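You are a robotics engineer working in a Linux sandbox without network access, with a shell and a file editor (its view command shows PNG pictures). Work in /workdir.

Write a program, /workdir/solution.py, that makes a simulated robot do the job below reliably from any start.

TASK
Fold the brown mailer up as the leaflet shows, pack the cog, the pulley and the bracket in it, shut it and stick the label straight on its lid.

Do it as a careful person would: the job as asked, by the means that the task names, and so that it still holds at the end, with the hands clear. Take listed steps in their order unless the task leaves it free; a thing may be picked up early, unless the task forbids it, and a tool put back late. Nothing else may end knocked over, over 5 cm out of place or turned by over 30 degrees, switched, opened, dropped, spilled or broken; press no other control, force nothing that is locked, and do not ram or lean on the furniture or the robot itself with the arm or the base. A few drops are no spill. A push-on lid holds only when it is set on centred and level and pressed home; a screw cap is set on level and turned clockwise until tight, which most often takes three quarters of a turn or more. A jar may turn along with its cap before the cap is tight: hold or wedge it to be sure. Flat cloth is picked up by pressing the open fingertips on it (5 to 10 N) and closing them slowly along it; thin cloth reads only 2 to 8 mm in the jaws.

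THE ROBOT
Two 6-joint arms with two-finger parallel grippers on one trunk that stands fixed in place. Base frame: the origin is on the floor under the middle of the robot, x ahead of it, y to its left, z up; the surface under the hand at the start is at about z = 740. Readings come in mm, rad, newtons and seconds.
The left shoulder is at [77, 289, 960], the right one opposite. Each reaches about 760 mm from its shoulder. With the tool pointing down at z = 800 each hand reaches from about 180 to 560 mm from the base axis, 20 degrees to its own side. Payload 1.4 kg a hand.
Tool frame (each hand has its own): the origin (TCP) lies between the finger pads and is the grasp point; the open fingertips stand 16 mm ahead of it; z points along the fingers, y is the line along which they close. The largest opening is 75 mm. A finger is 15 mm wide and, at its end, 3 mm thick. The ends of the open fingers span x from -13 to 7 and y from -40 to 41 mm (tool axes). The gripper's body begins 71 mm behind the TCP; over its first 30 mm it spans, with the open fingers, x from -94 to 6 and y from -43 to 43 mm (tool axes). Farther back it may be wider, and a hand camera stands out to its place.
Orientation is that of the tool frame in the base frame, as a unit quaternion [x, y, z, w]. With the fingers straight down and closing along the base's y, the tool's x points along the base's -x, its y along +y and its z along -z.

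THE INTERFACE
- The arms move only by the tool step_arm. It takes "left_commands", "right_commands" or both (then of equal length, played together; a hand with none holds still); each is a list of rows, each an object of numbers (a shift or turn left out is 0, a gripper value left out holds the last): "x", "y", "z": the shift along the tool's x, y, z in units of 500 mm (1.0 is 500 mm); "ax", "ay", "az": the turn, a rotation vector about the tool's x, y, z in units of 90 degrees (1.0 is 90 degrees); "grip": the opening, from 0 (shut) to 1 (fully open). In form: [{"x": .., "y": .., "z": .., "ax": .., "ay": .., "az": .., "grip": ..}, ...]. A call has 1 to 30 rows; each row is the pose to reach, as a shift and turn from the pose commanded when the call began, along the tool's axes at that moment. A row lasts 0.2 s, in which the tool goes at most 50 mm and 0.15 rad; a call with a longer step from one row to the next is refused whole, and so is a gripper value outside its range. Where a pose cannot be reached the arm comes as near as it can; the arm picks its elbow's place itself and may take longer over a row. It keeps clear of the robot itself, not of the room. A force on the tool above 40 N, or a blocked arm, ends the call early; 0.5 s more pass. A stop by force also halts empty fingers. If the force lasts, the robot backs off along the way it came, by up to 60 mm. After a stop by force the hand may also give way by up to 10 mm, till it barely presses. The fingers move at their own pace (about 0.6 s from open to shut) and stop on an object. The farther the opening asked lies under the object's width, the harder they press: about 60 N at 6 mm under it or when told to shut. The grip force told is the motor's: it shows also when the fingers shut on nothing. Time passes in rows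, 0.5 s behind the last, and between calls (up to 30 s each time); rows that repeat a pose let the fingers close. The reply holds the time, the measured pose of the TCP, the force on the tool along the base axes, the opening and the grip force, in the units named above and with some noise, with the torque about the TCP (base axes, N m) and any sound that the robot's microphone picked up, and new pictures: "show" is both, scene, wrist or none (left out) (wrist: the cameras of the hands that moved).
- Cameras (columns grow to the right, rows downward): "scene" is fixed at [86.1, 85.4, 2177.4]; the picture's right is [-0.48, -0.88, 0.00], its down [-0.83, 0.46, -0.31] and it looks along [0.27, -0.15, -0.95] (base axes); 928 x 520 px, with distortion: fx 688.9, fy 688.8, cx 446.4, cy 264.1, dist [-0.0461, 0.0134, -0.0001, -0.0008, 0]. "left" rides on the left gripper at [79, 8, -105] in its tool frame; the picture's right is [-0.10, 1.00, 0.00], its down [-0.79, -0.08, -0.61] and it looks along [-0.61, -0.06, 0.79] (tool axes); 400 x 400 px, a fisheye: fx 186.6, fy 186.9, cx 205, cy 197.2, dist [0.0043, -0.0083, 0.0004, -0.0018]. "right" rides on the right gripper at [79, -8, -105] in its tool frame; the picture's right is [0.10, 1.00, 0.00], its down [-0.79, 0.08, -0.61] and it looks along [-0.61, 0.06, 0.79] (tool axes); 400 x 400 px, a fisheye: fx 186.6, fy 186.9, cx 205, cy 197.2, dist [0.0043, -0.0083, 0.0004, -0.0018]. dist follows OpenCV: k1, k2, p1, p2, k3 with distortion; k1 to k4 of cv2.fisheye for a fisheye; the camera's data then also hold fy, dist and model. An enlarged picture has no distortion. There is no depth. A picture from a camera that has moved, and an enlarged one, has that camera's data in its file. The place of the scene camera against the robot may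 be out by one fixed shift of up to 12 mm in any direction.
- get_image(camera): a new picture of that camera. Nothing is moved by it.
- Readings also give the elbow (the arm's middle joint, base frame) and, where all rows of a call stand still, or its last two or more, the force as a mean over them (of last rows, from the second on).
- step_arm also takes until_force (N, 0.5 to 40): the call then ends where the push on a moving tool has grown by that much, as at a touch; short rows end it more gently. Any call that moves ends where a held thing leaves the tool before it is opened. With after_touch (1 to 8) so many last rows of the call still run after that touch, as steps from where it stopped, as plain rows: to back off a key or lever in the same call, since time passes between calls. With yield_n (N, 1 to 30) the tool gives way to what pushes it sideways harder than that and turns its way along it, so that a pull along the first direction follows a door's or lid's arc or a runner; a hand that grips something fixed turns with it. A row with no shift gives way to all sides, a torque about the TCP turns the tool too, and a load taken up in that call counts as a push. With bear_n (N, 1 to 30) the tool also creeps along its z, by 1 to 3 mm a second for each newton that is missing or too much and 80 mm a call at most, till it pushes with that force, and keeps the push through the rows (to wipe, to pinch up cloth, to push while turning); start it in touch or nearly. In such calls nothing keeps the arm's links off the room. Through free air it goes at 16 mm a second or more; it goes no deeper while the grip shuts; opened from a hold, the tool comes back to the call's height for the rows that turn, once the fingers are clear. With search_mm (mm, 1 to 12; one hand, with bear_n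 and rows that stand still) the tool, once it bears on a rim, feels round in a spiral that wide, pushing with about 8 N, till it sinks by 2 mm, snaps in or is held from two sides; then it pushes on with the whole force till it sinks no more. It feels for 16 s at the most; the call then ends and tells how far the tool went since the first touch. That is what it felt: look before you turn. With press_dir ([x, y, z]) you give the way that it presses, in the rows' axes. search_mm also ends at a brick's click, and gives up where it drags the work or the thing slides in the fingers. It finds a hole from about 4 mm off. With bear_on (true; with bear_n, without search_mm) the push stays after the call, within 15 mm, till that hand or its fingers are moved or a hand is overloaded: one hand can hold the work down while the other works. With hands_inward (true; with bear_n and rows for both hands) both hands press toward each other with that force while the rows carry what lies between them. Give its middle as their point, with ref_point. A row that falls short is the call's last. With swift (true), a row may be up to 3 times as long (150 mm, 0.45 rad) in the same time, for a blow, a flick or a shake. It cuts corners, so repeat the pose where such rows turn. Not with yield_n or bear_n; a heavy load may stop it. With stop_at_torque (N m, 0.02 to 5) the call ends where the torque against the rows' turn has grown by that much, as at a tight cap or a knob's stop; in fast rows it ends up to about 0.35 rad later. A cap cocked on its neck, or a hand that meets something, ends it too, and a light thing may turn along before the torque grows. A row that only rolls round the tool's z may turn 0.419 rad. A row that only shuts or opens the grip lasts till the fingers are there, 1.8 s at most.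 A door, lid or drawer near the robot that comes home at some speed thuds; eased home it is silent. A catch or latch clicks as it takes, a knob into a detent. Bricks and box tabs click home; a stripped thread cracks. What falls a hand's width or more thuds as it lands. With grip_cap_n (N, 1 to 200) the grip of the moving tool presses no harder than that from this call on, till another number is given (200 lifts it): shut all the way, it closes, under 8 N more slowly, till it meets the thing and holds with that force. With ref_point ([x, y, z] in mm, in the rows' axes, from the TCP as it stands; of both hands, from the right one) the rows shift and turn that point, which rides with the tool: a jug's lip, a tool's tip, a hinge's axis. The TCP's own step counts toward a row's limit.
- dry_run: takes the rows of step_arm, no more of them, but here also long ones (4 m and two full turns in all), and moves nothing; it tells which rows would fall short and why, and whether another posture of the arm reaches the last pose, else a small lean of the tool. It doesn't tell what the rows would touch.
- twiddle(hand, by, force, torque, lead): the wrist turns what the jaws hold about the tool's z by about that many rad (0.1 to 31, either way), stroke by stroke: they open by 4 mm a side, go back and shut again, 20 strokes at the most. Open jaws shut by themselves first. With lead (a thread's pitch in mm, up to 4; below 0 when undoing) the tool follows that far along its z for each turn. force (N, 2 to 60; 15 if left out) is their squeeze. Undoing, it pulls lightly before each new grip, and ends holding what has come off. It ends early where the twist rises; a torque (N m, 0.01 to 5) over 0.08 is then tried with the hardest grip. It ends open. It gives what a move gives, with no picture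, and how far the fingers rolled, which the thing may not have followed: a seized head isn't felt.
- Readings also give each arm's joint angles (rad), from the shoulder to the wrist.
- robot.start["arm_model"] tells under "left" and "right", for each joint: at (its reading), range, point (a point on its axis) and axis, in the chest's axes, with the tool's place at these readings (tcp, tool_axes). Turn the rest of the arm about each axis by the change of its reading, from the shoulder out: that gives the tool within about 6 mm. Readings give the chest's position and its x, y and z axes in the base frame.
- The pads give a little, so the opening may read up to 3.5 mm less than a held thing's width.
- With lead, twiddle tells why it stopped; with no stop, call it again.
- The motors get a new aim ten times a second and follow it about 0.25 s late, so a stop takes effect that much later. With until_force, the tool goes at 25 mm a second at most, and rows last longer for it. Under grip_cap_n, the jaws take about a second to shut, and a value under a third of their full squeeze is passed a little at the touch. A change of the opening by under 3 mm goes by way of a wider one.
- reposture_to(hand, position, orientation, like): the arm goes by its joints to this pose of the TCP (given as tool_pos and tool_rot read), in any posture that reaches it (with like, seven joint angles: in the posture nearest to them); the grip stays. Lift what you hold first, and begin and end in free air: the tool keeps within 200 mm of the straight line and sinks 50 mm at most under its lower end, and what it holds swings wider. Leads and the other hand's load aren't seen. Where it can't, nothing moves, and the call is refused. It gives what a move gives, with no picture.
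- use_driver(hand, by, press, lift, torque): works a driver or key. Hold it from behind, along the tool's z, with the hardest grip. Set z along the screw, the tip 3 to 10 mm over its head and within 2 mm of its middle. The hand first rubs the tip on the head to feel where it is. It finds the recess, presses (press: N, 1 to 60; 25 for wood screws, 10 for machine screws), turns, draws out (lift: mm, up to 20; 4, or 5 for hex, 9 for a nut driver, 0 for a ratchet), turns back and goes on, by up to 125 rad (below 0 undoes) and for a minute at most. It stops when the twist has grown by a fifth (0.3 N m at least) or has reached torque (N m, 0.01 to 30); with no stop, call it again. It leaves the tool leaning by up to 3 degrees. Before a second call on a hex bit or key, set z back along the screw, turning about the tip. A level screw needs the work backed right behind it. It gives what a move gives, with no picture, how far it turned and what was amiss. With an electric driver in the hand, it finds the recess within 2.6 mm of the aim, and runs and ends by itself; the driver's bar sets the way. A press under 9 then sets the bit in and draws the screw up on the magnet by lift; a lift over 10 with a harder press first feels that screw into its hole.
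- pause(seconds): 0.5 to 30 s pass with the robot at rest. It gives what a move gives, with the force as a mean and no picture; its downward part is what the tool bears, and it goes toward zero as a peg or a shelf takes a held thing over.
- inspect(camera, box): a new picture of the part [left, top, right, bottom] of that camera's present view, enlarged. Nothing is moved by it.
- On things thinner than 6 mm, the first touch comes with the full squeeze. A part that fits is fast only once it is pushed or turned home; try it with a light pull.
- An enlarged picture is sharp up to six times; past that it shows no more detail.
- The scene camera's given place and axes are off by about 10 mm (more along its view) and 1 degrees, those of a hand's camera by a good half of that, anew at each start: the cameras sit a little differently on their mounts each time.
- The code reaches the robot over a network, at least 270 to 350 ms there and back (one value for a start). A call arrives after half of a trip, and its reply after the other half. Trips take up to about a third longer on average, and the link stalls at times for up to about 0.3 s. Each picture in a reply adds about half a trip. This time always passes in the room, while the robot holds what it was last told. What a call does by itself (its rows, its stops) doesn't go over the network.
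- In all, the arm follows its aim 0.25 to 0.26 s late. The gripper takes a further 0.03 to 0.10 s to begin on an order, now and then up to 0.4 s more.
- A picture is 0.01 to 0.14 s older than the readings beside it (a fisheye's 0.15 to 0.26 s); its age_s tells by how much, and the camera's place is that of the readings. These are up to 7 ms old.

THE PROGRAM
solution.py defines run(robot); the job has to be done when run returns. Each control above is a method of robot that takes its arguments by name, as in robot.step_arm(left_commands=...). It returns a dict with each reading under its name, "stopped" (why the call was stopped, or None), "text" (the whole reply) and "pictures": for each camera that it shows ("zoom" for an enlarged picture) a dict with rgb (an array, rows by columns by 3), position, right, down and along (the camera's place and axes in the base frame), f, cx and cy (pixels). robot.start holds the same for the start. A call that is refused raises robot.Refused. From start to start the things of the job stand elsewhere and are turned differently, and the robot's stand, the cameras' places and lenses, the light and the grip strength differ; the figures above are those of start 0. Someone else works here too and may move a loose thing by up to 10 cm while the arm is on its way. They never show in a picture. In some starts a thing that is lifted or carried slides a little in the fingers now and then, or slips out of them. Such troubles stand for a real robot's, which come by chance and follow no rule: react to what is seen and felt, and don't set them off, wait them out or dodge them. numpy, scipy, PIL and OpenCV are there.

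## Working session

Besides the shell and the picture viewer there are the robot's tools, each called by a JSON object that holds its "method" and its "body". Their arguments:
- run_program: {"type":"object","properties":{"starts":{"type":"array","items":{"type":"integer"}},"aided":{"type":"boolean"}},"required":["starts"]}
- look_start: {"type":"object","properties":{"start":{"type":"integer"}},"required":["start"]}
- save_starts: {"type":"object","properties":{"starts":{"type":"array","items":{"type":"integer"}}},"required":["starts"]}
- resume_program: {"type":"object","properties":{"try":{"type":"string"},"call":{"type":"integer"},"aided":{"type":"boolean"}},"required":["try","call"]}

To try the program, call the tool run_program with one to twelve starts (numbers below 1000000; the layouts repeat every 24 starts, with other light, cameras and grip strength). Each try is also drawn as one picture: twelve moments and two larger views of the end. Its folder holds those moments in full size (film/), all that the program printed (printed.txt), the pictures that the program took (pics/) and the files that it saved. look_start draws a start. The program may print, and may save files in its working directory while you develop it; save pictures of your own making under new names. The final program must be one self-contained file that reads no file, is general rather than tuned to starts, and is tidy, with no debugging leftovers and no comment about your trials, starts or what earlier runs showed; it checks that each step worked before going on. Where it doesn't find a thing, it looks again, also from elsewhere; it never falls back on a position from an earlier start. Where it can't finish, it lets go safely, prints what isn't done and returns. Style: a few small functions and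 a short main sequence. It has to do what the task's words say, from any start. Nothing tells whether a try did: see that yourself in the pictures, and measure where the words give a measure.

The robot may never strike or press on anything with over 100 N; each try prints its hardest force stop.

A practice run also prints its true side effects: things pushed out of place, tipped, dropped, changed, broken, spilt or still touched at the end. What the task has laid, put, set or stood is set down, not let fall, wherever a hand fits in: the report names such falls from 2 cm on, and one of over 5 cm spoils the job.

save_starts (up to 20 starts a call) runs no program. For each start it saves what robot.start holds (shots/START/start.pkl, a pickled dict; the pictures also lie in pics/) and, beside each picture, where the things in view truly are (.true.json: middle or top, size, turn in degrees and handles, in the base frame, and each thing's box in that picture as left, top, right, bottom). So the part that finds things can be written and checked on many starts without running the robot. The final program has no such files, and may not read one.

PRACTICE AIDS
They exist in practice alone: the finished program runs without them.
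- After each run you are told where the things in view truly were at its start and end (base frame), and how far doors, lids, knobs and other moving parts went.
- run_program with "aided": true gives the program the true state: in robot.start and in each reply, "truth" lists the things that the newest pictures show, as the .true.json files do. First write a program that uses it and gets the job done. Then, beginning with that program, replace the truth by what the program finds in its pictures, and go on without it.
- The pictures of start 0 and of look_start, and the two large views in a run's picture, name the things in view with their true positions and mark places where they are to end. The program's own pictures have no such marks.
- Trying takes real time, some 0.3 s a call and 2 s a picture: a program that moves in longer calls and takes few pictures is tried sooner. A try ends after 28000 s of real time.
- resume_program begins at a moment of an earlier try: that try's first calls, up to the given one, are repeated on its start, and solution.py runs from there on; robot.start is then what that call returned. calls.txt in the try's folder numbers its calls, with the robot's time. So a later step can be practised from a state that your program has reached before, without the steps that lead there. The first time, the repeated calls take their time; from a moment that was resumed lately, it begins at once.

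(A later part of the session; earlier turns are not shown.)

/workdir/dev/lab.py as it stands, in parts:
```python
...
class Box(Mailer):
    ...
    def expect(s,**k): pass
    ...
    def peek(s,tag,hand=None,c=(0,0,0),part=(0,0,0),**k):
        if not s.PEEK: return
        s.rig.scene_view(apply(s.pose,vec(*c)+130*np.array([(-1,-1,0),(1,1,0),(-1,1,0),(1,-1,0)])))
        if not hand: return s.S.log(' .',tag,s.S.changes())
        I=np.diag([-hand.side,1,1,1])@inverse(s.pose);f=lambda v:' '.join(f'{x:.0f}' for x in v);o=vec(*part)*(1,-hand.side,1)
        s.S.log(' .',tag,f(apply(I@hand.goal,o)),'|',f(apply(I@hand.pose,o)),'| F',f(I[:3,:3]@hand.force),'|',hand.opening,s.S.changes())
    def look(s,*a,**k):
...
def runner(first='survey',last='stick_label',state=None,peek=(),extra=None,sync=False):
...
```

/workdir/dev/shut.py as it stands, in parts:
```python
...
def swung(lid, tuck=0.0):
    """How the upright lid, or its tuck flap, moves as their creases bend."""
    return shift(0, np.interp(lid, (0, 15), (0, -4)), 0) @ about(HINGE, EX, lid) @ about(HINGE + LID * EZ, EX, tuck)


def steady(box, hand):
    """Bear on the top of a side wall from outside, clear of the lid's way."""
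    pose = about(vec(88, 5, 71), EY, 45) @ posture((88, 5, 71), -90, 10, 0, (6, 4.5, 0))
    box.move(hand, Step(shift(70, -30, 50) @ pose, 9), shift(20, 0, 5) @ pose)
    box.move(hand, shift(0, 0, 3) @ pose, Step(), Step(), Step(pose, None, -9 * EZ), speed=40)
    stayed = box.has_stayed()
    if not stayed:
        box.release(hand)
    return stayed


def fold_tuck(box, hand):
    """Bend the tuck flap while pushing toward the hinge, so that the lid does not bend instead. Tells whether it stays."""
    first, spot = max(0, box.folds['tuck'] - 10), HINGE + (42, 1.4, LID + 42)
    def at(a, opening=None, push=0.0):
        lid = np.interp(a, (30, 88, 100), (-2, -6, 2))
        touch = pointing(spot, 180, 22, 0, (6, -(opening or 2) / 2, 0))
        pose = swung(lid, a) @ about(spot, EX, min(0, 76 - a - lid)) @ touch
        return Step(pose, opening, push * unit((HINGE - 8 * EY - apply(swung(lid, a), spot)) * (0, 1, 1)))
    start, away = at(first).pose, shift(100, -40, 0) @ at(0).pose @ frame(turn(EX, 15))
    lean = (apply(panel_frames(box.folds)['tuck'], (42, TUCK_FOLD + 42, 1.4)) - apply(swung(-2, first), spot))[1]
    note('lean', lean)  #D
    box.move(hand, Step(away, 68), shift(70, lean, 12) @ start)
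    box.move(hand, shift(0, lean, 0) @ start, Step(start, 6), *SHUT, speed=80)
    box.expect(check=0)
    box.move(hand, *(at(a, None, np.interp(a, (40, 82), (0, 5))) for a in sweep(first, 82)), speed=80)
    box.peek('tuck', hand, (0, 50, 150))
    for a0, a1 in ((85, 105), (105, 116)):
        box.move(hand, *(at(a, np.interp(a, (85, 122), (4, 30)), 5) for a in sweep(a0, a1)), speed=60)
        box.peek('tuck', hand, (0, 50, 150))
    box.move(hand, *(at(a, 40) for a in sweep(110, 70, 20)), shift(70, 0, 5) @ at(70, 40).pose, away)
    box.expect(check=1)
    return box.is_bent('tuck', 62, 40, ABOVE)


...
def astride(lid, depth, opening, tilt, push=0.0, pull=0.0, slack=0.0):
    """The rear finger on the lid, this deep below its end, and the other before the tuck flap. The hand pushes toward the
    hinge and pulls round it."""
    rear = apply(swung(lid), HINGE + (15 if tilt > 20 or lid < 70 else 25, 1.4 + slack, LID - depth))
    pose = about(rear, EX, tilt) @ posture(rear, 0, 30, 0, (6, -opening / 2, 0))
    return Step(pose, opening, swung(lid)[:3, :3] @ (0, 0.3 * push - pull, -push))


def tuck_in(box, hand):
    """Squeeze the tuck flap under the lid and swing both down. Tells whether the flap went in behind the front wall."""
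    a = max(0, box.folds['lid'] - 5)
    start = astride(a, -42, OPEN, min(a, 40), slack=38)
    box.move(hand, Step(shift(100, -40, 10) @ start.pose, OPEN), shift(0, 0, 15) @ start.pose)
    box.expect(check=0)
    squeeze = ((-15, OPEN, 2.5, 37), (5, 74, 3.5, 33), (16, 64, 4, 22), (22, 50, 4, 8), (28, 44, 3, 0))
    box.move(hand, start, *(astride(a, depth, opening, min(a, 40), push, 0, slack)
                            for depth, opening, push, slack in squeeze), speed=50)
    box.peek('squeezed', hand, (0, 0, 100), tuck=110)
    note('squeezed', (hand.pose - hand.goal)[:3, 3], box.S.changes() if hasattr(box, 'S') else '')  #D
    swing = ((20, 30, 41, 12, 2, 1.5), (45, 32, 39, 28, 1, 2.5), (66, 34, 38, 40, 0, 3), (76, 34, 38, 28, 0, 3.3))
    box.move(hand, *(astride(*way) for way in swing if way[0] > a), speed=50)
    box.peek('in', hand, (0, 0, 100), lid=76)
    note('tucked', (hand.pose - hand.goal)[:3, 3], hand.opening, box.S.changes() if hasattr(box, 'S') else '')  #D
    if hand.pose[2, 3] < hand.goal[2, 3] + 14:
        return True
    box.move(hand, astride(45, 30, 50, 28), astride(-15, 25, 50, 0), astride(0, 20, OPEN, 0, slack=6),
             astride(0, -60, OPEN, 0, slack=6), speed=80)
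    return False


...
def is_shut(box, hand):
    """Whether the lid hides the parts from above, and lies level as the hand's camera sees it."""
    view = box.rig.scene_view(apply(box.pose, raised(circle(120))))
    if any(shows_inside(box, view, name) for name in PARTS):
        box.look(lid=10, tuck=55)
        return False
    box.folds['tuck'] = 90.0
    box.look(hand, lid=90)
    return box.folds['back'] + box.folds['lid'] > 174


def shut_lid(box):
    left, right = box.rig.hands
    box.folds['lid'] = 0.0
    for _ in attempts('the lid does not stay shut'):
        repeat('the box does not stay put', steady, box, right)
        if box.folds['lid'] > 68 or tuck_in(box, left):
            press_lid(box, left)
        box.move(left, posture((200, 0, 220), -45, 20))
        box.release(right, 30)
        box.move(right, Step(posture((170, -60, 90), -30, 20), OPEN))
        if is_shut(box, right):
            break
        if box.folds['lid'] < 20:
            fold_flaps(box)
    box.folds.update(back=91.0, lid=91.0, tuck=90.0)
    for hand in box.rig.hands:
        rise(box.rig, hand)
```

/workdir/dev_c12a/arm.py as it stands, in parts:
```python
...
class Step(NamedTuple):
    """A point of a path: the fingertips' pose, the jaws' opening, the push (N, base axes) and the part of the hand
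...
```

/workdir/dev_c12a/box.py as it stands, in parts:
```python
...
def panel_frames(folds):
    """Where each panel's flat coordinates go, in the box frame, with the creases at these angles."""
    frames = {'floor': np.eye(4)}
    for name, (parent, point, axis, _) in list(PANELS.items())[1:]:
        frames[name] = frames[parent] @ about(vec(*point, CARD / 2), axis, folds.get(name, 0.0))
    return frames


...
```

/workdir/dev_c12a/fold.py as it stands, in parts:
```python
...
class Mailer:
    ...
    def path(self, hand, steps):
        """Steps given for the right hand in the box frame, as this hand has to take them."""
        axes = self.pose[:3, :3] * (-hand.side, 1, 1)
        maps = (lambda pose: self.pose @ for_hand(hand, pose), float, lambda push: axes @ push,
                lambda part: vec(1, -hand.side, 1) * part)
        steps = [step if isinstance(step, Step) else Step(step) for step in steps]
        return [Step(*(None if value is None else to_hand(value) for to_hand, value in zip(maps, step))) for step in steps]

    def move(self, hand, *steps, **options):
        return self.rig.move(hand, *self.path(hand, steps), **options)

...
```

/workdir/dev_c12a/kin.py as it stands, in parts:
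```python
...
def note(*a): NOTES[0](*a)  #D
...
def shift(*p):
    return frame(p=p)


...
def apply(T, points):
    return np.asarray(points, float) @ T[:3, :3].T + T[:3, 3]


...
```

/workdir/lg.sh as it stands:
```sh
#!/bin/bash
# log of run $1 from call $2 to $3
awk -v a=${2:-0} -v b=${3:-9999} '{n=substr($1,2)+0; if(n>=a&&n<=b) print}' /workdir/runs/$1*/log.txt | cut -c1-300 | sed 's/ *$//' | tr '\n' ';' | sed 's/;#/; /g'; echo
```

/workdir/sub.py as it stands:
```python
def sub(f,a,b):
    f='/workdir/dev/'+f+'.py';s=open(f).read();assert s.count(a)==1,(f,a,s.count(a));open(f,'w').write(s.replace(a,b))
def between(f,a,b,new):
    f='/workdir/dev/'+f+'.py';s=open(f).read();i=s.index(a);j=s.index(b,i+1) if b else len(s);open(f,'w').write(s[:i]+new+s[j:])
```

```bash
cd /workdir; cat > e2.py <<'E'
from sub import *
sub('shut','''def steady(''','''def lean_of(box, lid, tuck=0.0, up=0.0):
    """How far behind its place at these angles the tuck flap was seen, this far up from its crease."""
    seen = apply(panel_frames(box.folds)['tuck'], (0, TUCK_FOLD + up, 0))
    return (seen - apply(swung(lid, tuck), HINGE + (LID + up) * EZ))[1]


def steady(''')
sub('shut','''    lean = (apply(panel_frames(box.folds)['tuck'], (42, TUCK_FOLD + 42, 1.4)) - apply(swung(-2, first), spot))[1]
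''','''    lean = lean_of(box, -2, first, 42)
''')
between('shut','def tuck_in',"    box.peek('squeezed'",'''def tuck_in(box, hand):
    """Squeeze the tuck flap under the lid and swing both down. Tells whether the flap went in behind the front wall."""
    a = max(0, box.folds['lid'] - 5)
    lean = np.clip(lean_of(box, a), -10, 25) * (a < 20)
    note('lean', lean)  #D
    squeeze = [astride(a, depth, opening, min(a, 40), push, 0, slack + lean * min(1, slack / 20))
               for depth, opening, push, slack in ((-46, 54, 0, 39), (-26, 54, 1, 27), (-10, 54, 2.5, 19), (5, 54, 3.5, 14),
                                                   (22, 50, 4, 8), (28, 44, 3, 0))]
    box.move(hand, Step(shift(100, -50, 10) @ squeeze[0].pose, 54), shift(0, 0, 15) @ squeeze[0].pose)
    box.expect(check=0)
    box.move(hand, *squeeze, speed=50)
''')
sub('shut',"box.look(lid=10, tuck=55)","box.look(lid=10, tuck=55, left_wing=88, right_wing=88)")
sub('shut',"        if box.folds['lid'] < 20:\n","        if box.folds['lid'] < 20 and min(box.folds['tuck'] + 30, box.folds['left wing'], box.folds['right wing']) < 70:\n")
E
python e2.py; python -c "import solution"
```

```text
(no output)
```

{"method": "resume_program", "body": {"try": "097_start83", "call": 463, "aided": true}}

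```text
start 83: the program ran to its end; ended at 968 s after 29 calls; force stops 0; side effects: none; picture: runs/100_start83/film.png
truly, at the start (base frame, mm): brown mailer middle [553.0, -33.0, 741.0], turned 73.0 degrees; cog middle [350.0, 332.0, 748.0], turned -129.0 degrees; brown mailer inside top [550.0, -32.0, 743.0], turned 73.0 degrees; pulley middle [489.0, 204.0, 748.0], turned 28.0 degrees; bracket middle [615.0, 300.0, 748.0], turned 31.0 degrees; label middle [568.0, -432.0, 815.0], turned -66.0 degrees; brown mailer left lid wing middle [361.0, -86.0, 741.0], turned to 0.0 degrees (shut 90.0, open 0.0); brown mailer left back ear middle [440.0, -117.0, 741.0], turned to 0.0 degrees (shut 90.0, open 0.0); brown mailer lid middle [391.0, 16.0, 741.0], turned to -0.0 degrees (shut 90.0, open 0.0); brown mailer tuck flap middle [315.0, 39.0, 741.0], turned to -0.0 degrees (shut 90.0, open 0.0); brown mailer back wall middle [471.0, -8.0, 741.0], turned to -0.0 degrees (shut 90.0, open 0.0); brown mailer left outer wall middle [516.0, -155.0, 741.0], turned to -0.0 degrees (shut 90.0, open 0.0); brown mailer left wall top middle [505.0, -191.0, 741.0], turned to -0.0 degrees (shut 90.0, open 0.0); brown mailer left inner wall middle [495.0, -226.0, 741.0], turned to -0.0 degrees (shut 90.0, open 0.0); brown mailer right lid wing middle [423.0, 118.0, 741.0], turned to 0.0 degrees (shut 90.0, open 0.0); brown mailer right back ear middle [506.0, 99.0, 741.0], turned to 0.0 degrees (shut 90.0, open 0.0)
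truly, at the end (base frame, mm): brown mailer middle [409.0, 27.0, 741.0], turned -90.0 degrees; cog middle [412.0, -25.0, 751.0], turned -124.0 degrees; label middle [568.0, -432.0, 815.0], turned -66.0 degrees
truly, parts that move: brown mailer left lid wing turns from 90 (shut) to 0 (open) degrees: 0 at the start, 0 to 89.1 on the way, 89.1 at the end; brown mailer left back ear turns from 90 (shut) to 0 (open) degrees: 0 at the start, 0 to 89.4 on the way, 89.4 at the end; brown mailer lid turns from 90 (shut) to 0 (open) degrees: -0 at the start, -0.3 to 92 on the way, 91.8 at the end; brown mailer tuck flap turns from 90 (shut) to 0 (open) degrees: -0 at the start, -0 to 122.9 on the way, 87.8 at the end; brown mailer back wall turns from 90 (shut) to 0 (open) degrees: -0 at the start, -0 to 90.7 on the way, 90.7 at the end; brown mailer left outer wall turns from 90 (shut) to 0 (open) degrees: -0 at the start, -0 to 89.6 on the way, 89.6 at the end; brown mailer left wall top turns from 90 (shut) to 0 (open) degrees: -0 at the start, -0 to 90.7 on the way, 89.6 at the end; brown mailer left inner wall turns from 90 (shut) to 0 (open) degrees: -0 at the start, -0 to 88.7 on the way, 88.7 at the end
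```

```bash
cd /workdir; ./lg.sh 100
```

```text
#483 extra LW=88 RI=92 RT=87; 486 steady tuck=46; 486 lean 2.06; 489  . squeezed 10 34 144 | 11 36 145 | F 0 1 3 | 44.2 lid=6 tuck=123; 489 squeezed (1.8 1.5 1); 491  . in 10 -31 80 | 13 -34 77 | F 0 -0 4 | 36.7 LT=90 LW=89 lid=77 tuck=98; 491 tucked (-2.6 2.7 -3.5) 37; 493  . over 20 -53 86 | 18 -47 85 | F -0 3 1 | 50.3 front=83; 495  . drawn 20 -38 74 | 23 -48 66 | F -0 -2 2 | 15.9 X=409 front=89 lid=92 tuck=88; 497  . pressed 20 -54 65 | 27 -58 60 | F 2 -1 5 | 50.3; 504 is_shut* back=91 ERR (0.3 -2.1 0.4); 508 == extra;
```

```bash
cd /workdir; cat > solution.py <<'E'
import sys; sys.path.insert(0,'/workdir/dev')
from lab import *
run=runner()
E
python -c "import solution"; cat sm.sh fl.sh; nproc
```

```text
#!/bin/bash
# summary of runs from number $1: last $2 lines of each log
for d in /workdir/runs/*; do n=$(basename $d); if [ $((10#${n%%_*})) -ge $1 ]; then echo -n "--- $n: "; cut -c1-${3:-260} $d/log.txt | sed 's/ *$//' | tail -${2:-3} | tr '\n' ';' | sed 's/;#/; /g'; echo; fi; done
#!/bin/bash
# readings of run $1, hand $2, calls $3..$4
awk -v a=$3 -v b=$4 '/^#[0-9]+ /{n=substr($1,2)+0; p=(n>=a&&n<=b)} p' /workdir/runs/$1*/full.txt | grep -E "^#|$2_tool_pos|$2_opening|$2_ft_force|^box" | tr '\n' ' ' | sed "s/$2_//g; s/ #/\n#/g; s/tool_pos: //g; s/ft_force:/F/g; s/opening:/o/g; s/step_arm //g; s/'commands': //g" | grep -v inspect | cut -c1-${5:-200}
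2
```

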